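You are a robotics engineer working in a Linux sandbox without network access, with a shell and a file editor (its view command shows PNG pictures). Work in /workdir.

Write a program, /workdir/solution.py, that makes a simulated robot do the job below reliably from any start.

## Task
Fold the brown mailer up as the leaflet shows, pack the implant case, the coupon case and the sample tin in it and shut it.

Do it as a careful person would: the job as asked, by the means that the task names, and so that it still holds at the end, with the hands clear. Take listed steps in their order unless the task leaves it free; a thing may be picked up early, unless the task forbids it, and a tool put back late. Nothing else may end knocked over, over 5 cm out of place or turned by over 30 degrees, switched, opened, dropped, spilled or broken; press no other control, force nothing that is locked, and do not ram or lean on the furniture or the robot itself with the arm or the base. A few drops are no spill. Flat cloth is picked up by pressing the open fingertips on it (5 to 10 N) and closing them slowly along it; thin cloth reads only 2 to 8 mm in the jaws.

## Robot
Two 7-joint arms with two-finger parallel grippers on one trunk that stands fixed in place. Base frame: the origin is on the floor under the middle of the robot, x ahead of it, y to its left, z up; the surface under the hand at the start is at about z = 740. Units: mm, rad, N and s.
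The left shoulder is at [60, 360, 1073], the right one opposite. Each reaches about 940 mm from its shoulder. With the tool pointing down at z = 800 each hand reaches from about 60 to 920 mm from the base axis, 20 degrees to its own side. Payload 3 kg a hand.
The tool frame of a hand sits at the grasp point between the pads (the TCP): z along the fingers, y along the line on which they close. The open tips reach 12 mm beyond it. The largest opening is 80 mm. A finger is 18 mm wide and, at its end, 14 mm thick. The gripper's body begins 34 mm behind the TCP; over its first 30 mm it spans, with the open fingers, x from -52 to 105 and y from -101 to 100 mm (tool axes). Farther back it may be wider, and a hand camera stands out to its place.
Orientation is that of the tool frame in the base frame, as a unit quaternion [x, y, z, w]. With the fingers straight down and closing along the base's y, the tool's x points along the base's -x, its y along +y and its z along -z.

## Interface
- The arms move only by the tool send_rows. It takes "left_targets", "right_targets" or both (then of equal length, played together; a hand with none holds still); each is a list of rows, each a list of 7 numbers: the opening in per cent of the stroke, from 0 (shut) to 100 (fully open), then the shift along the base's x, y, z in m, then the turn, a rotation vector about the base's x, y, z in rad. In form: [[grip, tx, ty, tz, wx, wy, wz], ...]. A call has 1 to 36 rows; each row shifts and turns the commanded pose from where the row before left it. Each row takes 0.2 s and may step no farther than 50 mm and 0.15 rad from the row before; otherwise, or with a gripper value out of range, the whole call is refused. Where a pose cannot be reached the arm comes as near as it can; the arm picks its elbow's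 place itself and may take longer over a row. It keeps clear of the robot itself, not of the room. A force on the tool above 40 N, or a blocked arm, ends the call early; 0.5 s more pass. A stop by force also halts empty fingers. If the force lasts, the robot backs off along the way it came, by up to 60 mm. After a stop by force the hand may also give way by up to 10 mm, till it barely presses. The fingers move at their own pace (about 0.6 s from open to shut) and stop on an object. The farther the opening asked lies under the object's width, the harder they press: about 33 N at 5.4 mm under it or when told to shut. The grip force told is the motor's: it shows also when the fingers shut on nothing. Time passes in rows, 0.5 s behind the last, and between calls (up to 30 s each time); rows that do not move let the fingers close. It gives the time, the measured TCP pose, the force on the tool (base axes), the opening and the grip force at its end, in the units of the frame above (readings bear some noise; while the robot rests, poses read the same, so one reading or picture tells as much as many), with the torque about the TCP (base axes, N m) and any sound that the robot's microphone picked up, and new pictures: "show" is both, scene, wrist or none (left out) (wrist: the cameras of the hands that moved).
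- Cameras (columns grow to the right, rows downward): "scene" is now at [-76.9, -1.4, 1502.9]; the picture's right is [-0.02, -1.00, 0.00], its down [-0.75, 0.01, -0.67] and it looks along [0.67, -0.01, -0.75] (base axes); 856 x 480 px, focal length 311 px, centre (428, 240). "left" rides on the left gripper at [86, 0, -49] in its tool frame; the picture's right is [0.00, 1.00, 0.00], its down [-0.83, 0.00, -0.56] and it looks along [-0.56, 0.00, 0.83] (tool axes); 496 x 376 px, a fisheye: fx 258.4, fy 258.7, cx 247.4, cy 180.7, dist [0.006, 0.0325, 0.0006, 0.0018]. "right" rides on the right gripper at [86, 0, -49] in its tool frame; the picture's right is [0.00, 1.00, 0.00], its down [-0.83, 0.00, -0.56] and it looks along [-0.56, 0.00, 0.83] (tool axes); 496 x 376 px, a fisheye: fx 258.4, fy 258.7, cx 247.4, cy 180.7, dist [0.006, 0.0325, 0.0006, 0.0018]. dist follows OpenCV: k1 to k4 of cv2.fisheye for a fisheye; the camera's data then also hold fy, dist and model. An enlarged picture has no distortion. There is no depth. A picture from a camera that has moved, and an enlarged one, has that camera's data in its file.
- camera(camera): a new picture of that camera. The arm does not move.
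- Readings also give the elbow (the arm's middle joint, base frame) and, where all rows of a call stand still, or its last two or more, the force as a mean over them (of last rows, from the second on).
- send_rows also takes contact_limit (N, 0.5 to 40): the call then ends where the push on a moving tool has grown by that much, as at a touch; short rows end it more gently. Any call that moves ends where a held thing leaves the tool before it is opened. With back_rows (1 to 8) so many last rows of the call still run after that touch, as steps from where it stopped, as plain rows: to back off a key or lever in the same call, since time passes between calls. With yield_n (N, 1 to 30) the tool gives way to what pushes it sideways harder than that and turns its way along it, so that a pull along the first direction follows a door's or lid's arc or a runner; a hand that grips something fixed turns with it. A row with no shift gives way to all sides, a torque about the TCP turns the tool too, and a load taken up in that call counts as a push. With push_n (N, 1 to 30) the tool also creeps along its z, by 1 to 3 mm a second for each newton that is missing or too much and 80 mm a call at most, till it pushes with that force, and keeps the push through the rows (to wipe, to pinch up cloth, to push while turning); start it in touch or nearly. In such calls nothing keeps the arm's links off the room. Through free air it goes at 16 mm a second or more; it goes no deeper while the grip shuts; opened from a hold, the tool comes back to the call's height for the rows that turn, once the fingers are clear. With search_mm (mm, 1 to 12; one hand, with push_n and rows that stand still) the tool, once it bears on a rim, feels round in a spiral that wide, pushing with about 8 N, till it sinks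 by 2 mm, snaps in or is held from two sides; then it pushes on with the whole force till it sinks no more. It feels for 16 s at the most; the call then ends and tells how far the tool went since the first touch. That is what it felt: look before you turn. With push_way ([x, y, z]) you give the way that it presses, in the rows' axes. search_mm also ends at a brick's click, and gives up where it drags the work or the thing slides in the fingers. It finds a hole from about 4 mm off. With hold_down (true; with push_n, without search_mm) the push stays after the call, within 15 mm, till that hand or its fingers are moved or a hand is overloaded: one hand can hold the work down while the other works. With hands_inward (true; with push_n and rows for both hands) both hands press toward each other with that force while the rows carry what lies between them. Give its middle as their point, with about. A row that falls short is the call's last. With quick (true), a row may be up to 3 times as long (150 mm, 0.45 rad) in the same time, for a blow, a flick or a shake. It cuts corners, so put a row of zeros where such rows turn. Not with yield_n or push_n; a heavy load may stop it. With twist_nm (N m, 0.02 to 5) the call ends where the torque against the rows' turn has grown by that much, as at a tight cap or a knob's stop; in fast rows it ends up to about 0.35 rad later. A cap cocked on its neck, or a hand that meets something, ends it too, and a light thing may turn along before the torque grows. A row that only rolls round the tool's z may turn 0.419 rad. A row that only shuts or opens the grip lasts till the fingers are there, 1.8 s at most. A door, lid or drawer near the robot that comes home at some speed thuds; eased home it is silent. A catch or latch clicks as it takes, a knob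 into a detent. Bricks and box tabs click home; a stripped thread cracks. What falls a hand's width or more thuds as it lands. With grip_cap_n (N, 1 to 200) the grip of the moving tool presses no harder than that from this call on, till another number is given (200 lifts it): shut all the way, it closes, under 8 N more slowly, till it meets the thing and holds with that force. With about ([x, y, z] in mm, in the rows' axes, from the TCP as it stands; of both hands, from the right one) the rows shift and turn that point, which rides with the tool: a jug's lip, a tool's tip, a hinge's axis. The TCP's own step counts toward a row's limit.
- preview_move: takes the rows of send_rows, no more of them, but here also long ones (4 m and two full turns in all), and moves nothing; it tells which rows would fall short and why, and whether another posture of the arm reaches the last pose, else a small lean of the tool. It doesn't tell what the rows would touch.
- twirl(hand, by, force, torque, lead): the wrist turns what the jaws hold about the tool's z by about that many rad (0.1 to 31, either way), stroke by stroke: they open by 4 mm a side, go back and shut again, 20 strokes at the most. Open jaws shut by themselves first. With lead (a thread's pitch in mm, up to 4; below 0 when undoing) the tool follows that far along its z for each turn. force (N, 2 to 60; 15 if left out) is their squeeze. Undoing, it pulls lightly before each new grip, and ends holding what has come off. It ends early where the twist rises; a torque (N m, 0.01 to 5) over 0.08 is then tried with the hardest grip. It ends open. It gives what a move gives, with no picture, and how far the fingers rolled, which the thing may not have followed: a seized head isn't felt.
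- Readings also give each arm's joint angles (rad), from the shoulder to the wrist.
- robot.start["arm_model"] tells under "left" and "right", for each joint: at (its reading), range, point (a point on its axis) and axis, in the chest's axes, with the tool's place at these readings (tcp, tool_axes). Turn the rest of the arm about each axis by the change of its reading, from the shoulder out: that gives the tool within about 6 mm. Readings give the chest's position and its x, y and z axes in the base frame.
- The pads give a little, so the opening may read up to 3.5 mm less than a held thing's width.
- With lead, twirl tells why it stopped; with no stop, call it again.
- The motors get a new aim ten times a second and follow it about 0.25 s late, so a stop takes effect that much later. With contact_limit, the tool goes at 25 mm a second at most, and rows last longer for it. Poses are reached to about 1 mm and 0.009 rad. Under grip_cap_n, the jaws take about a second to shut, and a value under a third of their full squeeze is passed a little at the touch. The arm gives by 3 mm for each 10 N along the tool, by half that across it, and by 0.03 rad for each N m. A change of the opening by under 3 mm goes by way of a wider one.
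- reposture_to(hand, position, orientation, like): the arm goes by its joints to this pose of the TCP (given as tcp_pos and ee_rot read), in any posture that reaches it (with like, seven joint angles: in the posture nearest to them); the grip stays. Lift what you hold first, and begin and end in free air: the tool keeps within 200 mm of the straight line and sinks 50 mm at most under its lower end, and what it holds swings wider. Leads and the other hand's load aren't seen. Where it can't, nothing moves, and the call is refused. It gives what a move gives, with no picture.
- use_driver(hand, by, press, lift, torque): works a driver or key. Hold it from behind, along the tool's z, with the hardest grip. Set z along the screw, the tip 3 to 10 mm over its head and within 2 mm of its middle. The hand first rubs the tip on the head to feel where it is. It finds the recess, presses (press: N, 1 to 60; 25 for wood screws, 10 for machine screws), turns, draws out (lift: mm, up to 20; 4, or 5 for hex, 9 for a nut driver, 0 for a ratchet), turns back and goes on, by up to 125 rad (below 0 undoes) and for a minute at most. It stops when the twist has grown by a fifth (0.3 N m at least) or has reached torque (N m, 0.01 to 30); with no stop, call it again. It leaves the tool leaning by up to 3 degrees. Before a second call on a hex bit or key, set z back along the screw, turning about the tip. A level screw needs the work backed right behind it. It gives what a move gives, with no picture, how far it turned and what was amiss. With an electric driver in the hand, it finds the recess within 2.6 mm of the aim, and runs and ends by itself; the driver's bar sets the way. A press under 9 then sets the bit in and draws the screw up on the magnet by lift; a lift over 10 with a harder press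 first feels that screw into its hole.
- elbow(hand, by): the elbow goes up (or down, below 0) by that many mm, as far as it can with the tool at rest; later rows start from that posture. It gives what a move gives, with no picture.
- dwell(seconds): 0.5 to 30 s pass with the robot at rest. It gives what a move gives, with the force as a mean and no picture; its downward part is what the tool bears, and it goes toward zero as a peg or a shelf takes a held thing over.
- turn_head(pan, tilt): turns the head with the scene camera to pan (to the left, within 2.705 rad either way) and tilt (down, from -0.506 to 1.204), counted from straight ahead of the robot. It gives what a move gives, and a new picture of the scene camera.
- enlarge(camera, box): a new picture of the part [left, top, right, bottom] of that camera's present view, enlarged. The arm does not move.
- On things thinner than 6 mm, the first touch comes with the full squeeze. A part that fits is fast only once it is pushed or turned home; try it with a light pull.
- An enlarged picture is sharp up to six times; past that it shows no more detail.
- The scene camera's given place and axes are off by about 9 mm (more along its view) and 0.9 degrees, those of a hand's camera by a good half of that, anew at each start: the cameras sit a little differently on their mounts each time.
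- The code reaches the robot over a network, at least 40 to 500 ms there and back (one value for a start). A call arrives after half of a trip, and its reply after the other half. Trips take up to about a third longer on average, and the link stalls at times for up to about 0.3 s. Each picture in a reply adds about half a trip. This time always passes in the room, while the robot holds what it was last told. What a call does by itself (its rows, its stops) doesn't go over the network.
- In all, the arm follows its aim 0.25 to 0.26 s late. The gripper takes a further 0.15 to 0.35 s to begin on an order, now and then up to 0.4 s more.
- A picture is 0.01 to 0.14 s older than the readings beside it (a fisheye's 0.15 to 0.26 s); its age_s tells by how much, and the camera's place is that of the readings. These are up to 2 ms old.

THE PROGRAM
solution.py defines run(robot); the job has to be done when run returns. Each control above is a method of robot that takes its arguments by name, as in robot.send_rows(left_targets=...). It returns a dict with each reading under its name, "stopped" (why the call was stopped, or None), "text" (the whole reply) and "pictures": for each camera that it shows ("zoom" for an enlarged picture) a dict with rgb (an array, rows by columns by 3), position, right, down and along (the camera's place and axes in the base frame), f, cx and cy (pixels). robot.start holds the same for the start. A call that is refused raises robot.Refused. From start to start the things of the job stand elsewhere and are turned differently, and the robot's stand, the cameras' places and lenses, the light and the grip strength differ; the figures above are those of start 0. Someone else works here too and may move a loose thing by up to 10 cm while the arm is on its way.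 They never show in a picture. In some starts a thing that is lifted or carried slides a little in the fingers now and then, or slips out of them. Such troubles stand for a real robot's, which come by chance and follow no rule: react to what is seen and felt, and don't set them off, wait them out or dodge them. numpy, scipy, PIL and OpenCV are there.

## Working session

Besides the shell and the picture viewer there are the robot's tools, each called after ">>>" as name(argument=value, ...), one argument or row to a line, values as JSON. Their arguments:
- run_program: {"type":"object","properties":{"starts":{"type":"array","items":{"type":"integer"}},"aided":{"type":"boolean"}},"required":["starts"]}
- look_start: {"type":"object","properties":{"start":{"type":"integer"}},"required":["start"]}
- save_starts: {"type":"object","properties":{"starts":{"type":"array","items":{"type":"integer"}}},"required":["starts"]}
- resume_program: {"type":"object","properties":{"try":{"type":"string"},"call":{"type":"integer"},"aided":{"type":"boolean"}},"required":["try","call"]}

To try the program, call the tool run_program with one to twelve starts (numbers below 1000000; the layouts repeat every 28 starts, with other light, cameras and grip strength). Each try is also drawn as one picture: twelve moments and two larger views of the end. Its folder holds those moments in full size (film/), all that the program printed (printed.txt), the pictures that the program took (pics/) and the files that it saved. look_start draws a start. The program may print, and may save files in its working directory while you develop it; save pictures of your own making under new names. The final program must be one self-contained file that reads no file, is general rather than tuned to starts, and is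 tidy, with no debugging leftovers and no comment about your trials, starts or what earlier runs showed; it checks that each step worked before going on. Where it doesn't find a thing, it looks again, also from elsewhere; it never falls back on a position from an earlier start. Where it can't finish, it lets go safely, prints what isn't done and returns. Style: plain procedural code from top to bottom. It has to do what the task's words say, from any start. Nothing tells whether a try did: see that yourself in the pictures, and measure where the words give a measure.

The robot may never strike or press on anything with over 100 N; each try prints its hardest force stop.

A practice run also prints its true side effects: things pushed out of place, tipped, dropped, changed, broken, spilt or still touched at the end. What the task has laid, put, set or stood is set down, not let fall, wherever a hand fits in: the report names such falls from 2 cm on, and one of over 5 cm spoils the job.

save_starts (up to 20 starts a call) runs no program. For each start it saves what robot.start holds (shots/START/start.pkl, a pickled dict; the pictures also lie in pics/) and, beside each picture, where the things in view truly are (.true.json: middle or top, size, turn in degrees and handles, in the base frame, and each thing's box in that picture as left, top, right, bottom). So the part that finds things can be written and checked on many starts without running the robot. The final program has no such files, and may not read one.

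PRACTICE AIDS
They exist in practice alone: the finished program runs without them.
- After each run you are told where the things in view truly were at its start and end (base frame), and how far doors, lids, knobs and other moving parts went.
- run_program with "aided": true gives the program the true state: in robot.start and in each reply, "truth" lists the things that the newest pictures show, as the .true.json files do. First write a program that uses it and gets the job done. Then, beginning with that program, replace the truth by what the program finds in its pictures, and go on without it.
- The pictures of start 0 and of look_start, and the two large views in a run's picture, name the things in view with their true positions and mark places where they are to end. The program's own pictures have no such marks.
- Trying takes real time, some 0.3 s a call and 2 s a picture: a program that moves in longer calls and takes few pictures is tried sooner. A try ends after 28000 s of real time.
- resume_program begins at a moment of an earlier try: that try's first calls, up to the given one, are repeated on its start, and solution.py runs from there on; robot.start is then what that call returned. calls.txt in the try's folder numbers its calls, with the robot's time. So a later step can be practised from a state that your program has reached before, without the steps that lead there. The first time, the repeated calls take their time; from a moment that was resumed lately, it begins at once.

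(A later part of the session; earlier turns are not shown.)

```bash
cd /workdir; cat src/b_vision.py
```

```text
# ---------------------------------------------------------------- the cameras

def take(camera, reply):
    return dict(reply['pictures'][camera], camera='scene' if camera == 'zoom' else camera)


def mounted(picture, fix=None):
    """The camera's true place and axes; fix is its mount's shift (mm) and turn (mrad) in its own axes."""
    fix = S['mount'][picture['camera']] if fix is None else fix
    axes = np.array([picture['right'], picture['down'], picture['along']]).T
    return picture['position'] + axes @ fix[:3], axes @ Rot.from_rotvec(fix[3:] / 1000).as_matrix()


def project(picture, points, fix=None):
    origin, axes = mounted(picture, fix)
    x, y, z = np.moveaxis((points - origin) @ axes, -1, 0)
    scale = 1 / np.maximum(z, 1)
    if picture.get('model') == 'fisheye':
        radius = np.hypot(x, y) + 1e-9
        angle = np.minimum(np.arctan2(radius, z), 1.5)
        scale = angle * np.polyval([*picture['dist'][::-1], 1], angle ** 2) / radius
    return np.stack([picture['cx'] + picture['f'] * x * scale,
                     picture['cy'] + picture.get('fy', picture['f']) * y * scale], -1)


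def sample(image, pixels):
    return cv2.remap(image, pixels.astype(np.float32), None, cv2.INTER_LINEAR)


def close_up(points, margin):
    """An enlarged picture of the scene camera that takes in these points."""
    scene = S['scene']
    size = vec(*scene['rgb'].shape[1::-1])
    pixels = project(scene, np.array(points))
    span = np.ptp(pixels, axis=0) + 2 * margin * scene['f'] / 900
    span = size * min(0.99, max(span / size))
    corner = np.clip((pixels.min(0) + pixels.max(0) - span) / 2, 0, size - span)
    return take('zoom', call('enlarge', camera='scene', box=[int(n) for n in (*corner, *(corner + span))]))


def hand_view(hand, path=()):
    return take(hand, move(hand, list(path) + [(list(path) or [here(hand)])[-1]], show='wrist'))


def tints(picture):
    """How much redder and how much greener than blue each pixel is, against the table's grey."""
    colour = np.log(cv2.GaussianBlur(picture['rgb'].astype(np.float32), (0, 0), 0.7) + 4)
    red, green = colour[..., 0] - colour[..., 2], colour[..., 1] - colour[..., 2]
    pale = colour[..., 1] > np.median(colour[..., 1]) - 0.2
    counts, edges = np.histogram(red[pale], 38, (-0.4, 0.36))
    grey = pale & (np.abs(red - edges[np.convolve(counts, [1, 2, 1], 'same').argmax()] - 0.01) < 0.05)
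    return red - np.median(red[grey]), green - np.median(green[grey])


def brownness(picture):
    """Above 0 where the picture shows card."""
    red, green = tints(picture)
    return np.minimum(red - 0.27, 3 * green - 0.6 * red)


def fill_hull(image, pixels):
    hull = cv2.convexHull(np.round(np.clip(pixels, -9000, 9000) * 8).astype(np.int32))
    cv2.fillConvexPoly(image, hull, 1, shift=3)


def block(xs, ys, zs):
    return np.array([(x, y, z) for x in xs for y in ys for z in zs], float)


def hidden(picture):
    """The pixels that the robot's arms and hands may cover."""
    mask = np.zeros(picture['rgb'].shape[:2], np.uint8)
    ball = block(*[(-1, 0, 1)] * 3)
    ball /= np.maximum(1, np.linalg.norm(ball, axis=1))[:, None]
    for hand in SIDE:
        position, rotation = measured(hand)
        jaw = width(hand) / 2
        parts = [block((-12, 12), (s * (jaw - 3), s * (jaw + 22)), (15,)) for s in (-1, 1)]
        parts = [np.vstack([part, part * (1.2, 1, 0) + (0, np.sign(part[-1, 1]) * 4, -36)]) for part in parts]
        if picture['camera'] != hand:
            parts += [block((-27, 34), (-106, 106), (-110, -31)), block((-58, 0), (-32, 32), (-112, -50)),
                      block((20, 116), (-28, 28), (-112, -26))]
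        parts = [position + rotation.apply(part) for part in parts]
        if picture['camera'] == 'scene':
            (elbow, wrist, thickness), *links = arm_links(hand, vec(*reading(hand, 'joint angles')))[1:]
            for a, b, radius in [(elbow + 0.3 * (wrist - elbow), wrist, thickness), *links]:
                parts.append(np.vstack([a + (radius + 10) * ball, b + (radius + 10) * ball]))
        for part in parts:
            fill_hull(mask, project(picture, part))
    return mask > 0


def ground(centre, half, height, pitch=1.0):
    """A level grid of points; rows run along x and columns along y."""
    xs, ys = (np.arange(c - h, c + h, pitch) for c, h in zip(centre, np.broadcast_to(half, 2)))
    return np.stack(np.broadcast_arrays(xs[:, None], ys, TABLE + height), -1)


# ---------------------------------------------------------------- measuring the mailer

def rim_points():
    """Points along each panel's outline, on both faces, and the next point of each."""
    points, following, start = {}, [], 0
    for name, (_, _, _, outline) in PANELS.items():
        corners = np.array(outline, float)
        loop = np.vstack([np.linspace(a, b, int(np.linalg.norm(b - a) / 5) + 1, endpoint=False)
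                          for a, b in zip(corners, np.roll(corners, -1, 0))])
        points[name] = np.vstack([np.c_[loop, np.full(len(loop), depth)] for depth in (0, 3)])
        for _ in range(2):
            following += list(start + np.roll(np.arange(len(loop)), -1))
            start += len(loop)
    return points, np.array(following)


RIMS, FOLLOWING = rim_points()
RIM_ENDS = np.cumsum([len(RIMS[name]) for name in PANELS])[:-1]


def card_points(box):
    """Points on the card's edges. A mailer that is tipped rests on its back crease and on what lies lowest behind it."""
    points = np.vstack([RIMS[name] @ rotation.T + shift for name, (rotation, shift) in frames(box).items()])
    if box.get('tipped'):
        points -= (0, 51.5, 0)
        _, v, z = points[points[:, 1] > 25].T
        points = points @ rodrigues((1, 0, 0), np.arctan2(z, v).min()) + (0, 51.5, 0)
    return points @ rodrigues((0, 0, 1), np.radians(box['yaw'])).T + (box['x'], box['y'], TABLE)


def card_pixels(picture, box):
    """The keys 0 to 5 of box, where present, add to the camera's mount."""
    fix = S['mount'][picture['camera']] + [box.get(k, 0) for k in range(6)]
    return project(picture, card_points(box), fix)


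def silhouette(pixels, shape, scale=1.0):
    mask = np.zeros((int(shape[0] * scale), int(shape[1] * scale)), np.uint8)
    for panel in np.split((pixels + 0.5) * scale - 0.5, RIM_ENDS):
        fill_hull(mask, panel)
    return mask


def match_outline(picture, brown, covered, box, reach):
    """Pair points of the model's outline with the nearest border of the card across it."""
    pixels = card_pixels(picture, box)
    along = pixels[FOLLOWING] - pixels
    middle = pixels + along / 2
    normal = along[:, ::-1] * (1, -1) / (np.linalg.norm(along, axis=1)[:, None] + 1e-9)
    model = silhouette(pixels, brown.shape, 3)
    across = sample(model, 3 * (middle[:, None] + normal[:, None] * vec(-2.5, -0.8, 0.8, 2.5)[:, None]) + 1)
    outward = (across[:, 1] > 0) & ~across[:, 2:].any(1)
    inward = (across[:, 2] > 0) & ~across[:, :2].any(1)
    normal[inward] *= -1
    framed = np.all((middle > 6) & (middle < vec(*brown.shape[::-1]) - 7), axis=1)
    index = np.flatnonzero((outward | inward) & framed & (sample(covered, middle[:, None])[:, 0] == 0))
    require(len(index) > 20, 'the mailer is hidden')
    offsets = np.arange(-reach, reach + 3.01, 0.5)
    rays = middle[index, None] + normal[index, None] * offsets[:, None]
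    profile = sample(brown, rays)
    outside = np.lib.stride_tricks.sliding_window_view(profile[:, 1:] <= 0, 6, axis=1).all(2)
    border = (profile[:, :-6] > 0) & outside & (sample(covered, rays[:, :-6]) == 0)
    nearest = np.where(border, np.abs(offsets[:-6]), 999).argmin(1)
    rows = np.flatnonzero(border.any(1))
    inner, outer = profile[rows, nearest[rows]], profile[rows, nearest[rows] + 1]
    found = middle[index[rows]] + normal[index[rows]] * (offsets[nearest[rows]] + 0.5 * inner / (inner - outer))[:, None]
    return index[rows], found, normal[index[rows]], len(index)


def misfit(picture, box, matches):
    index, found, normal, _ = matches
    pixels = card_pixels(picture, box)
    return np.sum(((pixels[index] + pixels[FOLLOWING[index]]) / 2 - found) * normal, axis=1)


def fit_roughly(picture, brown, covered, box, spread):
    """Vary one value at a time until the model covers the card in the picture."""
    card, unseen = (cv2.resize(np.float32(m), None, fx=0.25, fy=0.25, interpolation=cv2.INTER_AREA)
                    for m in (brown > 0, covered))
    best = dict(box)

    def cost(guess):
        wrong = np.abs(silhouette(card_pixels(picture, guess), brown.shape, 0.25) - card) * (1 - unseen)
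        return wrong.sum() + 4 * sum(((guess[k] - box[k]) / spread[k]) ** 2 for k in spread)

    lowest = cost(best)
    for stride in (1.5, 0.8, 0.4, 0.2):
        for key in spread:
            for change in (stride * spread[key], -stride * spread[key]):
                while (trial := cost({**best, key: best[key] + change})) < lowest:
                    best[key], lowest = best[key] + change, trial
    return best


def fit_card(picture, box, spread):
    """Fit the values named in spread. Returns them, the share of the outline that fits, and the matches."""
    brown, covered = brownness(picture), hidden(picture).astype(np.uint8)
    keys, sigma = list(spread), vec(*spread.values())
    start = vec(*(box[k] for k in keys))
    box = fit_roughly(picture, brown, covered, box, spread)
    for reach in (14, 10, 7, 5, 4, 3, 3):
        matches = match_outline(picture, brown, covered, box, reach)
        error = misfit(picture, box, matches)
        slopes = np.stack([(misfit(picture, {**box, k: box[k] + 0.1}, matches) - error) * 10 for k in keys], 1)
        weight = 0.2 / (1 + (4 * error / reach) ** 2)
        drift = vec(*(box[k] for k in keys)) - start
        change = np.linalg.solve(slopes.T * weight @ slopes + np.diag(sigma ** -2),
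                                 -slopes.T @ (weight * error) - drift / sigma ** 2)
        box.update(zip(keys, start + drift + change))
    return box, np.sum(np.abs(misfit(picture, box, matches)) < 1.5) / matches[3], matches


def look(expected=None):
    """Measure the mailer anew; expected gives a guess for the folds that have just been worked."""
    BOX.update(expected or {})
    folds = {k: 12 if k in (expected or {}) else 3 for k in FOLDS if BOX[k] or k in (expected or {})}
    for margin, doubt, stances in ((35, 1, (False,)), (130, 2.5, (False, True))):
        picture = close_up(card_points(BOX), margin)
        spread = {'x': 6 * doubt ** 2, 'y': 6 * doubt ** 2, 'yaw': 2.5 * doubt, **{k: s * doubt for k, s in folds.items()}}
        fits = [fit_card(picture, {**BOX, 'tipped': tipped}, spread) for tipped in stances]
        box, share, _ = max(fits, key=lambda fit: fit[1] - 0.1 * fit[0]['tipped'])
        if share > 0.6:
            BOX.update({key: box[key] for key in spread})
            return
    raise Trouble('the mailer does not look as it should')


def find_blank(picture):
    """Find the flat blank anywhere on the table."""
    grid = ground((550, 0), (450, 600), 2, 4)
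    card = (sample(brownness(picture), project(picture, grid)) > 0).astype(np.uint8)
    count, labels, stats, _ = cv2.connectedComponentsWithStats(card)
    require(count > 1 and stats[1:, 4].max() * 16 > 50000, 'no blank is to be seen')
    card = labels == 1 + stats[1:, 4].argmax()
    best = None
    for yaw in range(-270, 90, 4):
        box = {**dict.fromkeys(FOLDS, 0), 'x': 550, 'y': 0, 'yaw': yaw}
        model = silhouette((card_points(box) - grid[0, 0])[:, 1::-1] / 4, card.shape) > 0
        shift = np.argwhere(card).mean(0) - np.argwhere(model).mean(0)
        wrong = np.sum(np.roll(model, np.round(shift).astype(int), (0, 1)) != card)
        if best is None or wrong < best[0]:
            best = wrong, {**box, 'x': 550 + 4 * shift[0], 'y': 4 * shift[1]}
    box, share, _ = fit_card(picture, best[1], {'x': 10, 'y': 10, 'yaw': 3})
    require(share > 0.3, 'the blank is not clearly seen')
    BOX.update(box)


def calibrate():
    """Find how the cameras sit on their mounts from several views of the flat blank."""
    loose = dict(enumerate((6, 6, 6, 10, 10, 10)))
    views = []

    def add(picture):
        _, share, matches = fit_card(picture, {**BOX, **dict.fromkeys(loose, 0)},
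                                     {'x': 12, 'y': 12, 'yaw': 2, **loose})
        require(share > 0.6, 'a view of the blank is unclear')
        views.append((picture, matches))

    for hand, azimuths in (('left', (100, 240)), ('right', (-100,))):
        for azimuth in azimuths:
            place = world(0, 40, 250) + 110 * vec(cos(azimuth), sin(azimuth), 0)
            place[0] = min(place[0], 600)
            travel(hand, pose(place, spin('z', azimuth - 180) * DOWN))
            add(hand_view(hand))
        rest(hand)
    add(close_up(card_points(BOX), 40))
    cameras = list(S['mount'])

    def errors(values):
        mounts = dict(zip(cameras, values[3:].reshape(3, 6)))
        out = [values[3:] / np.tile([4, 4, 4, 8, 8, 8], 3) * 1.5]
        for picture, matches in views:
            change = mounts[picture['camera']] - S['mount'][picture['camera']]
            out.append(misfit(picture, {**dict(zip(('x', 'y', 'yaw'), values)), **dict(enumerate(change))}, matches))
        return np.concatenate(out)

    fit = least_squares(errors, np.r_[BOX['x'], BOX['y'], BOX['yaw'], np.zeros(18)], loss='soft_l1')
    mounts = fit.x[3:].reshape(3, 6)
    require(np.median(np.abs(fit.fun)) < 0.8 and np.abs(mounts[:, :3]).max() < 25, 'the views do not agree')
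    S['mount'] = dict(zip(cameras, mounts))
    BOX.update(zip(('x', 'y', 'yaw'), fit.x))
    return [picture for picture, _ in views]
```

```bash
cd /workdir; cat src/c_items.py src/e_run.py src/hook.py mk.py
```

```text
# ---------------------------------------------------------------- measuring the table and the things to pack

def find_edge(pictures):
    """The x of the table's near edge, from hand cameras that look down from over the table."""
    found = []
    for picture in pictures:
        origin, _ = mounted(picture)
        grid = ground(((origin[0] + 170) / 2, BOX['y']), ((origin[0] - 170) / 2, 260), 0)
        pixels = project(picture, grid)
        light = sample(picture['rgb'].astype(np.float32).mean(2), pixels)
        card = sample(np.float32((brownness(picture) > 0) | hidden(picture)), pixels) > 0
        spoilt = cv2.dilate(np.uint8(card | (light == 0)), np.ones((15, 15), np.uint8)) > 0
        light = cv2.GaussianBlur(light / np.percentile(light[~spoilt], 90), (0, 0), 1.5)
        ahead = np.roll(light, -5, axis=0)
        step = np.where(spoilt | (ahead < 0.8), 0, cv2.Sobel(light, cv2.CV_32F, 0, 1) / 8)
        found += list(grid[step.argmax(0), 0, 0][step.max(0) > 0.025])
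    require(len(found) > 80, "the table's edge is not seen")
    found = np.array(found)
    crowd = (np.abs(found[:, None] - found) < 3).sum(1)
    return found[np.abs(found - found[crowd.argmax()]) < 3].mean()


def item_colour(picture, name, strength):
    """The pixels that have the colour of a case, or of the red band on the tin's label."""
    red, green = tints(picture)
    if name == 'implant case':
        return (red < -0.35 * strength) & (green < -0.05 * strength)
    if name == 'coupon case':
        return (green - red > 0.28 * strength) & (green > -0.03)
    return (red > 0.12 * strength) & (red - green > 0.7 * red)


def fit_case(points, name, origin, level):
    """Fit a case to the points of its colour, laid out at the height of its top."""
    length, breadth, height = ITEMS[name]
    ways = np.c_[cos(np.arange(0, 360, 10)), sin(np.arange(0, 360, 10))]
    reach = (points @ ways.T).max(0)
    shrink = 1 - height / (origin[2] - TABLE - level + height)
    middle, best = (points.min(0) + points.max(0)) / 2, None
    for yaw in range(180):
        top = middle + spin('z', yaw).apply(block((2 - length / 2, length / 2 - 2), (2 - breadth / 2, breadth / 2 - 2), (0,)))[:, :2]
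        corners = np.vstack([top, origin[:2] + (top - origin[:2]) * shrink])
        gap = reach - 2 - (corners @ ways.T).max(0)
        shift = 2 * gap @ ways / len(ways)
        error = np.hypot(np.std(gap - ways @ shift), gap.mean() / 2)
        if best is None or error < best[0]:
            best = error, vec(*(middle + shift), yaw)
    return best


def fit_tin(points, picture, level):
    """The red band lies off the tin's middle; the print on the rest of the label shows which way."""
    middle, size, yaw = cv2.minAreaRect(points.astype(np.float32))
    if size[0] < size[1]:
        size, yaw = size[::-1], yaw + 90
    light = np.log(picture['rgb'].astype(np.float32).mean(2) + 4)
    grain = []
    for side in (-1, 1):
        patch = spin('z', yaw).apply(block(np.arange(-11, 12), side * np.arange(6, 15), (0,))) + (*middle, TABLE + level)
        patch = sample(light, project(picture, patch.reshape(23, 9, 3)))
        grain.append(np.abs(patch[:, 4:] - 2 * patch[:, 2:-2] + patch[:, :-4]).mean())
    side = 1 if grain[1] > grain[0] else -1
    error = np.hypot(size[0] - 33, size[1] - 7) / 3
    return error, vec(*(middle + side * 8.5 * vec(-sin(yaw), cos(yaw))), yaw)


def find_item(picture, name, centre=(550, 0), half=(400, 640), floor=0):
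    """Where a thing lies (x, y, yaw of its length), or None. A sheen pales its colour, so a weak one counts too."""
    level = floor + ITEMS[name][2]
    grid = ground(centre, half, level)
    for strength in (1, 0.5):
        mask = np.uint8(sample(np.float32(item_colour(picture, name, strength)), project(picture, grid)) > 0.5)
        count, labels, stats, _ = cv2.connectedComponentsWithStats(cv2.dilate(mask, np.ones((7, 7), np.uint8)))
        fits = []
        for label in range(1, count):
            if 150 < stats[label, 4] < 9000:
                points = grid[(labels == label) & (mask > 0)][:, :2]
                fits.append(fit_tin(points, picture, level) if name == 'sample tin'
                            else fit_case(points, name, mounted(picture)[0], level))
        error, place = min(fits, key=lambda fit: fit[0], default=(99, None))
        if error < 3:
            return place
    return None


def survey():
    """Look over the working part of the table and note where the things lie. Returns those seen."""
    picture = close_up([(S['edge'], -560, TABLE), (S['edge'], 560, TABLE), (S['edge'] + 480, 0, TABLE)], 0)
    seen = {name: place for name in ITEMS if name not in S['packed'] and (place := find_item(picture, name)) is not None}
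    S['items'].update(seen)
    S['survey'] = picture
    return seen


def locate(name):
    """Find a thing on the table: with the scene camera, else with each hand's camera in turn."""
    rest_both()
    if name in survey():
        return
    for hand in sorted(SIDE, key=lambda side: SIDE[side] * S['items'].get(name, (0, 0))[1]):
        for x, y in ((170, 430), (170, 200), (380, 400), (380, 150)):
            travel(hand, pose(vec(min(S['edge'] + x, 700), -SIDE[hand] * y, TABLE + 300), DOWN))
            place = find_item(hand_view(hand), name)
            if place is not None:
                S['items'][name] = place
                return
        rest(hand)
    raise Trouble(f'the {name} is not to be seen')


# ---------------------------------------------------------------- handling the things to pack

GRIP_DEPTH = 10         # how far the fingertips reach down a thing's sides


def lean_from_shoulder(hand, name, turn):
    """How far a hand leans along and across a thing so near its shoulder that the arm would be cramped."""
    away = S['items'][name][:2] - S['arm'][hand]['points'][0][:2]
    lean = np.clip((325 - np.linalg.norm(away)) / 3.8, 0, 22)
    return spin('z', -turn).apply([*away, 0])[:2] * lean / np.linalg.norm(away)


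def in_the_way(name, turn):
    """What the open fingers or the gripper's body would meet on the way down to a thing."""
    solids = {'mailer': card_points(BOX)}
    for other, (x, y, yaw) in S['items'].items():
        if other != name and other not in S['packed']:
            top = block(np.linspace(-0.5, 0.5, 9), np.linspace(-0.5, 0.5, 7), (1,)) * ITEMS[other]
            solids[other] = spin('z', yaw).apply(top) + (x, y, TABLE)
    met = []
    for other, points in solids.items():
        x, y, z = spin('z', -turn).apply(points - (*S['items'][name][:2], TABLE)).T
        fingers = (abs(x) < 13) & (abs(y) < 60) & (z > 6)
        body = ((abs(x) < 36) & (abs(y) < 108) | (abs(x + 27) < 85) & (abs(y) < 36)) & (z > 48)
        if np.any(fingers | body):
            met.append(other)
    return met


def turn_across(hand, name):
    """The turn from DOWN in which a hand closes across a thing's breadth with the most room."""
    place, shoulder = S['items'][name], S['arm'][hand]['points'][0][:2]
    middle = np.degrees(np.arctan2(*(place[:2] - shoulder)[::-1])) + 45

    def cost(turn):
        ends = place[:2] + spin('z', turn).apply([(-116, 0, 0), (0, 105, 0), (0, -105, 0)])[:, :2]
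        return (((turn - middle) / 130) ** 4 + abs(turn) / 300 + max(0, 165 - distances(ends, shoulder).min()) / 15
                + abs(lean_from_shoulder(hand, name, turn)[1]) / 8 + 8 * len(in_the_way(name, turn))
                + 5 * sum(abs(turn - bad) < 40 for bad in S['bad turns']))

    turns = np.arange(0, 360, 30) if name == 'sample tin' else place[2] + vec(0, 180)
    return min((turns - middle + 180) % 360 - 180 + middle, key=cost)


def hand_for(name):
    return 'left' if S['items'][name][1] > 0 else 'right'


def hemmed_in_by(name):
    return in_the_way(name, turn_across(hand_for(name), name))


def over_item(hand, name, height):
    """The open hand with its fingertips at a height over a thing's top. Low down it leans little across the thing."""
    turn, limit = turn_across(hand, name), 8.5 + height / 4
    along, across = lean_from_shoulder(hand, name, turn)
    rotation = spin('z', turn) * spin('y', along) * spin('x', -np.clip(across, -limit, limit)) * DOWN
    return pose(vec(*S['items'][name][:2], TABLE + ITEMS[name][2] + height) - rotation.apply([0, 0, TIP]), rotation, 80)


def lies_under(hand, name, height, trusting):
    """Bring the open hand over a thing and tell whether its camera shows the thing where it was.

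    When trusting, a picture that shows no such thing leaves the scene camera's word standing.
    """
    place, over = S['items'][name], over_item(hand, name, height)
    position, rotation = measured(hand)
    near = np.linalg.norm(position - over[0]) < 130 and (rotation * over[1].inv()).magnitude() < 0.8
    if not try_move(hand, paced(20, over) if near else travel(hand, over)):
        S['bad turns'].append(turn_across(hand, name))
        return False
    seen = find_item(hand_view(hand), name, place[:2], 170)
    if seen is None:
        if not trusting and height > 40:
            locate(name)
        return trusting
    if np.linalg.norm(seen[:2] - place[:2]) < 6 and (name == 'sample tin' or abs(sin(seen[2] - place[2])) < 0.1):
        return True
    S['items'][name] = seen
    return False


def pick(name, needed):
    """Take a thing by its top and lift it a little. Returns the hand. The round tin gives way to a case."""
    locate(name)
    S['bad turns'] = []
    for count in range(8):
        if 'sample tin' in hemmed_in_by(name):
            set_aside('sample tin', needed)
            S['bad turns'] = []
        require('mailer' not in hemmed_in_by(name), f'the {name} lies too near the mailer')
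        hand, trusting = hand_for(name), count in (3, 6)
        rest(OTHER[hand])
        if lies_under(hand, name, 43, trusting) and lies_under(hand, name, 8, trusting):
            if not move(hand, paced(5, over_item(hand, name, -GRIP_DEPTH)), contact_limit=6)['stopped']:
                grip(hand, 0)
                if is_held(hand, name):
                    S['carrying'], S['picked turn'] = hand, turn_across(hand, name)
                    carry(name, paced(8, shifted(here(hand), z=25)))
                    return hand
                grip(hand, 80)
            try_move(hand, lifted(hand, 73))
            locate(name)
        elif tip_height(hand) < 55:
            try_move(hand, lifted(hand, 73))
    raise Trouble(f'the hand did not get hold of the {name}')


def is_held(hand, name):
    return abs(width(hand) - ITEMS[name][1] + 1) < 4


def carry(name, path):
    hand = S['carrying']
    move(hand, path)
    require(is_held(hand, name), f'the {name} is not in the fingers')


def carry_low(name, spot, turn):
    """Carry a thing just over the table to a spot, and turn it there from the way it was picked."""
    hand = S['carrying']
    position = vec(*spot[:2], S['aim'][hand][0][2])
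    turns = np.linspace(S['picked turn'], turn, 4)
    carry(name, paced(20, *(pose(position, spin('z', angle) * DOWN) for angle in turns)))


def set_down(hand, goal, play_mm=25):
    """Lower what the hand holds until it bears or the goal is reached, and let go."""
    move(hand, paced(4, goal), contact_limit=4)
    S['carrying'] = None
    grip(hand, width(hand) + play_mm, 3)


def distances(points, place):
    return np.linalg.norm(np.array(points)[:, :2] - place[:2], axis=1)


def free_spot(name, needed):
    """A bare place on the table near a thing, off the ground that is needed and away from the others."""
    picture, place = S['survey'], S['items'][name]
    light = np.log(cv2.GaussianBlur(picture['rgb'].astype(np.float32), (0, 0), 1.5) + 4)
    others = [other for key, other in S['items'].items() if key != name]
    side, radius, spots = np.sign(place[1]), np.hypot(*ITEMS[name][:2]) / 2, []
    for x, y, _ in block(np.arange(max(S['edge'] + 70, 390), 720, 20), np.arange(270, 570, 15), (0,)):
        spot, beyond = vec(x, side * y), max(0, y - 435) / 2
        patch = sample(light, project(picture, ground((x, side * (y - beyond)), (55, 55 + beyond), 0, 4)))
        roughness = max(np.abs(np.diff(patch, axis=axis)).max() for axis in (0, 1))
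        room, apart = distances(needed, spot).min() - radius, distances(others, spot).min()
        if room > 16 and apart > 90 and (roughness < 0.06 or not beyond):
            spots.append((np.linalg.norm(spot - place[:2]) + 3000 * max(0, roughness - 0.06) + max(0, 320 - y)
                          + 10 * max(0, 35 - room) + 5 * max(0, 120 - apart), *spot))
    require(spots, f'there is no free place for the {name}')
    return min(spots)[1:]


def set_aside(name, needed):
    hand = pick(name, needed)
    spot, height = free_spot(name, needed), TABLE + ITEMS[name][2] - GRIP_DEPTH + TIP
    carry_low(name, spot, 0)
    carry(name, [pose(vec(*spot, height + 10), DOWN)])
    set_down(hand, pose(vec(*spot, height - 1), DOWN))
    S['items'][name] = vec(*spot, 0)
    rest(hand)
    survey()


def make_room(needed):
    """Set aside each thing that lies on the ground marked by these points."""
    survey()
    for _ in range(6):
        names = [name for name, place in S['items'].items()
                 if distances(needed, place).min() < np.hypot(*ITEMS[name][:2]) / 2 + 12]
        if not names:
            return
        set_aside(max(names, key=lambda name: abs(S['items'][name][1])), needed)
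    raise Trouble('things still lie in the way')


# ---------------------------------------------------------------- the job

def back_off():
    """After a step that failed: set down what is carried, take the hands away and measure the mailer."""
    hand, S['carrying'] = S['carrying'], None
    if hand and width(hand) > 30:
        set_down(hand, shifted(here(hand), z=6 - tip_height(hand)), 10)
    rest_both(keep=(('flap', 154), ('flap', 195)))
    if 'edge' in S:
        look()


def attempt(task, step, *arguments):
    """Do a step, and try it again if it does not work."""
    S['task'], S['wary'] = task, False
    for tries_left in (2, 1, 0):
        try:
            return step(*arguments)
        except (Trouble, S['robot'].Refused) as trouble:
            print(f'Trying to {task}: {trouble}.')
            S['wary'] = True
            back_off()
            require(tries_left, str(trouble))


def run(robot):
    S.clear()
    S.update(robot=robot, reply=robot.start, aim={}, carrying=None, items={}, packed=[], wary=False,
             holds=dict.fromkeys(SIDE), press=dict.fromkeys(SIDE, 0), mount={camera: np.zeros(6) for camera in ('scene', *SIDE)})
    S['bad turns'] = []
    BOX.update(dict.fromkeys(FOLDS, 0), x=500, y=0, yaw=-90)
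    S['opening'] = {hand: min(80, width(hand)) for hand in SIDE}
    read_arm_models(robot.start)
    for hand in SIDE:
        take_aim_from_readings(hand)
    try:
        attempt('find the blank and the things', measure_room)
        attempt("slide the blank to the table's edge", slide_to_edge)
        attempt('start the back crease', start_back_wall)
        attempt('fold the front wall', fold_front_wall)
        attempt('raise the back wall', raise_back_wall)
        attempt('fold the back wall', fold_back_wall)
        attempt('slide the mailer in from the edge', slide_to_work_place)
        for hand in SIDE:
            attempt(f'fold the {hand} back ear', fold_back_ear, hand)
            attempt(f'fold the {hand} front ear', fold_front_ear, hand)
        for hand in SIDE:
            attempt(f'start the {hand} wall', start_side_wall, hand)
        attempt('lock the left wall', lock_left_wall)
        attempt('lock the right wall', lock_right_wall)
        for hand in SIDE:
            attempt(f'seat the {hand} wall', seat_side_wall, hand)
        attempt('pack the implant case', pack, 'implant case', -24)
        attempt('pack the coupon case', pack, 'coupon case', 29)
        attempt('pack the sample tin', pack, 'sample tin', -18)
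        attempt('shut the lid', shut_lid)
        print('The mailer is folded, packed and shut.')
    except (Trouble, robot.Refused) as trouble:
        print(f"Not done: I could not {S['task']} ({trouble}), nor do the steps after it.")
        try:
            rest_both()
        except (Trouble, robot.Refused):
            print('A hand could not be taken clear.')


# ======== development hook (not part of the final program)
import pickle, base64, time, copy, traceback
np.set_printoptions(precision=1, suppress=True, linewidth=220)
D = {'n': 0, 'truth': {}, 'k': 0}
NAMES = {'front wall': 'front', 'back wall': 'back', 'lid': 'lid', 'tuck flap': 'tuck'}
for _s in SIDE:
    NAMES.update({_s + ' front ear': _s + ' front ear', _s + ' back ear': _s + ' back ear', _s + ' outer wall': _s + ' wall', _s + ' wall top': _s + ' strip', _s + ' inner wall': _s + ' inner wall', _s + ' lid wing': _s + ' wing'})
def short(k):
    return {'front': 'F', 'back': 'B', 'lid': 'Lid', 'tuck': 'T'}.get(k) or (k if ' ' not in k else {'front ear': 'eF', 'back ear': 'eB', 'wall': 'o', 'strip': 't', 'inner wall': 'i', 'wing': 'w'}[k.split(' ', 1)[1]] + k[0].upper())
def true_box(T):
    out = {}
    for t in T:
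        if t['name'] == 'brown mailer': out.update(x=t['centre'][0], y=t['centre'][1], yaw=t['yaw'], tilt=t['tilt'], z=t['centre'][2])
        elif 'now' in t: out[NAMES[t['name'].replace('brown mailer ', '')]] = t['now']
    return out
def hands():
    if not BOX: return ''
    return ' '.join('|%s %s F%s w%.1f' % (h[0], in_box(measured(h)[0] + measured(h)[1].apply([0, 0, TIP])), force(h), width(h)) for h in SIDE)
def log(*a):
    open('log.txt', 'a').write(' '.join(map(str, a)) + '\n')
_call = call
def call(control, **kw):
    D['n'] += 1
    try: r = _call(control, **kw)
    except S['robot'].Refused as e: log('#%d' % D['n'], control, 'REFUSED', str(e)[:200]); D['n'] -= 0; raise
    import sys
    f = sys._getframe(1)
    while f.f_code.co_name in ('send', 'play', 'move', 'grip', 'travel', 'push_down', 'hold_down', 'ease', 'close_up', 'call', 'hand_view', 'carry', 'skim', 'try_move'): f = f.f_back
    extra = [l[:150] for l in r['text'].split('\n') if not any(l.startswith(k) for k in ('clock', 'left_', 'right_', 'chest', 'head pan', 'left joints', 'right joints', 'stops so far'))]
    log('#%d t=%.0f %s:%d %s' % (D['n'], S['reply']['clock'], f.f_code.co_name, f.f_lineno, '' if control == 'send_rows' else control[:6]), hands() if control != 'enlarge' else '', *(['>', extra] if extra and control != 'enlarge' else []))
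    if control != 'enlarge' and 'arm' in S:
        open('joints.txt', 'a').write('#%d %s room %.0f L %s R %s\n' % (D['n'], f.f_code.co_name, room_between('left', vec(*reading('left', 'joint angles'))), *(np.degrees(reading(h, 'joint angles')).round().astype(int).tolist() for h in SIDE)))
    if r.get('pictures'):
        D['truth'] = r.get('truth', [])
        pics = {k: dict(p, rgb=cv2.imencode('.png', p['rgb'])[1]) for k, p in r['pictures'].items()}
        pickle.dump({'pics': pics, 'reply': {k: v for k, v in S['reply'].items() if k != 'pictures'}, 'truth': D['truth'], 'BOX': dict(BOX), 'mount': S['mount'], 'arm': S['arm'], 'who': f.f_code.co_name, 'look': D.get('look'), 'edge': S.get('edge')}, open('view_%03d.pkl' % D['n'], 'wb'))
    return r
def compare(tag=''):
    T = true_box(D['truth'])
    if 'x' not in T: log('    ', tag, 'seen', {short(k): round(float(v), 1) for k, v in BOX.items() if v}); return
    e = in_box(vec(T['x'], T['y'], TABLE))
    log('    ', tag, 'at %.0f %.0f %.0f err u%.1f v%.1f yaw%.1f' % (BOX['x'], BOX['y'], BOX['yaw'], e[0], e[1], T['yaw'] - BOX['yaw']), 'tilt%s' % T['tilt'] if T['tilt'] else '',
        ' '.join('%s=%.0f/%.0f' % (short(k), T[k], BOX[k]) for k in FOLDS if k in T and (abs(T[k]) > 2.5 or abs(BOX[k]) > 2.5)))
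_fit_card = fit_card
def fit_card(*a):
    out = _fit_card(*a); D['share'] = out[1], out[2][3]; return out
_look = look
def look(*a, **k):
    D['look'] = a
    try: return _look(*a, **k)
    finally: compare('share %.2f/%d' % D.get('share', (0, 0))); D['look'] = None
def spy(tag=''):
    close_up(card_points(BOX), 60); T = true_box(D['truth'])
    log('     SPY', tag, ' '.join('%s=%.0f' % (short(k), T[k]) for k in FOLDS if abs(T.get(k, 0)) > 2.5), *([in_box(vec(T['x'], T['y'], T['z'])), 'yaw', T['yaw'], 'tilt', T['tilt']] if 'x' in T else []))
def checkpoint(k, task):
    state = {'S': {a: v for a, v in S.items() if a not in ('robot', 'reply', 'survey')}, 'BOX': dict(BOX), 'n': D['n'], 'task': task}
    if 'scene' in S: state['S']['scene'] = dict(S['scene'], rgb=S['scene']['rgb'].shape)
    state['S']['aim'] = {h: (p, R.as_quat()) for h, (p, R) in S['aim'].items()}
    pickle.dump(state, open('state_%02d.pkl' % k, 'wb')); log('== step', k, task, 'call', D['n'], 'real %.0f' % (time.time() - D['t0']))
def restore(blob):
    state = pickle.loads(base64.b64decode(blob)); S.update(state['S']); BOX.update(state['BOX']); D['n'] = state['n']
    S['scene']['rgb'] = np.zeros(S['scene']['rgb'], np.uint8)
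    S['aim'] = {h: (p, Rot.from_quat(q)) for h, (p, q) in S['aim'].items()}
D['t0'] = time.time()
_attempt, _read_arm_models, _find_item, _require = attempt, read_arm_models, find_item, require
def read_arm_models(start):
    if 'blob' not in D: _read_arm_models(start)
def require(c, text):
    if not c: log('  !!', text)
    _require(c, text)
def find_item(picture, name, *a):
    r = _find_item(picture, name, *a); t = [t for t in D['truth'] if t['name'] == name]
    log('     item', name, r, *([t[0]['centre'], t[0]['yaw'], t[0]['tilt']] if t else []))
    return r
def attempt(task, step, *a):
    D['k'] += 1
    if D['k'] < D.get('from', 0): return
    if D['k'] == D.get('from'): restore(D['blob'])
    checkpoint(D['k'], task)
    if D['k'] > D['stop']: S['task'] = task; raise Trouble('dev stop')
    try: return _attempt(task, step, *a)
    except (Trouble, S['robot'].Refused): raise
    except Exception: log(traceback.format_exc()); raise
"""python3 - < mk.py reads its words from mk.args:  final | hook [stop=N] | resume RUN N [stop=N] [extra=file]"""
import glob,base64,sys,os
a=os.environ.get('A','hook').split(); kw=dict(w.split('=') for w in a if '=' in w); a=[w for w in a if '=' not in w]
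src=''.join(open(f).read() for f in sorted(glob.glob('/workdir/src/[a-e]_*.py')))
if a[0]!='final':
    src+=open('/workdir/src/hook.py').read()
    src+="D['stop']=%d\n"%int(kw.get('stop',99))
    if a[0]=='resume':
        f=glob.glob(f'/workdir/runs/{a[1]}*/state_{int(a[2]):02d}.pkl')[0]
        import pickle; st=pickle.load(open(f,'rb')); print(f.split('/')[-2],'call',st['n'],st['task'])
        src+="D['from']=%d\nD['blob']=%r\n"%(int(a[2]),base64.b64encode(open(f,'rb').read()))
    if 'extra' in kw: src+=open(kw['extra']).read()
compile(src,'s','exec'); open('/workdir/solution.py','w').write(src)
```

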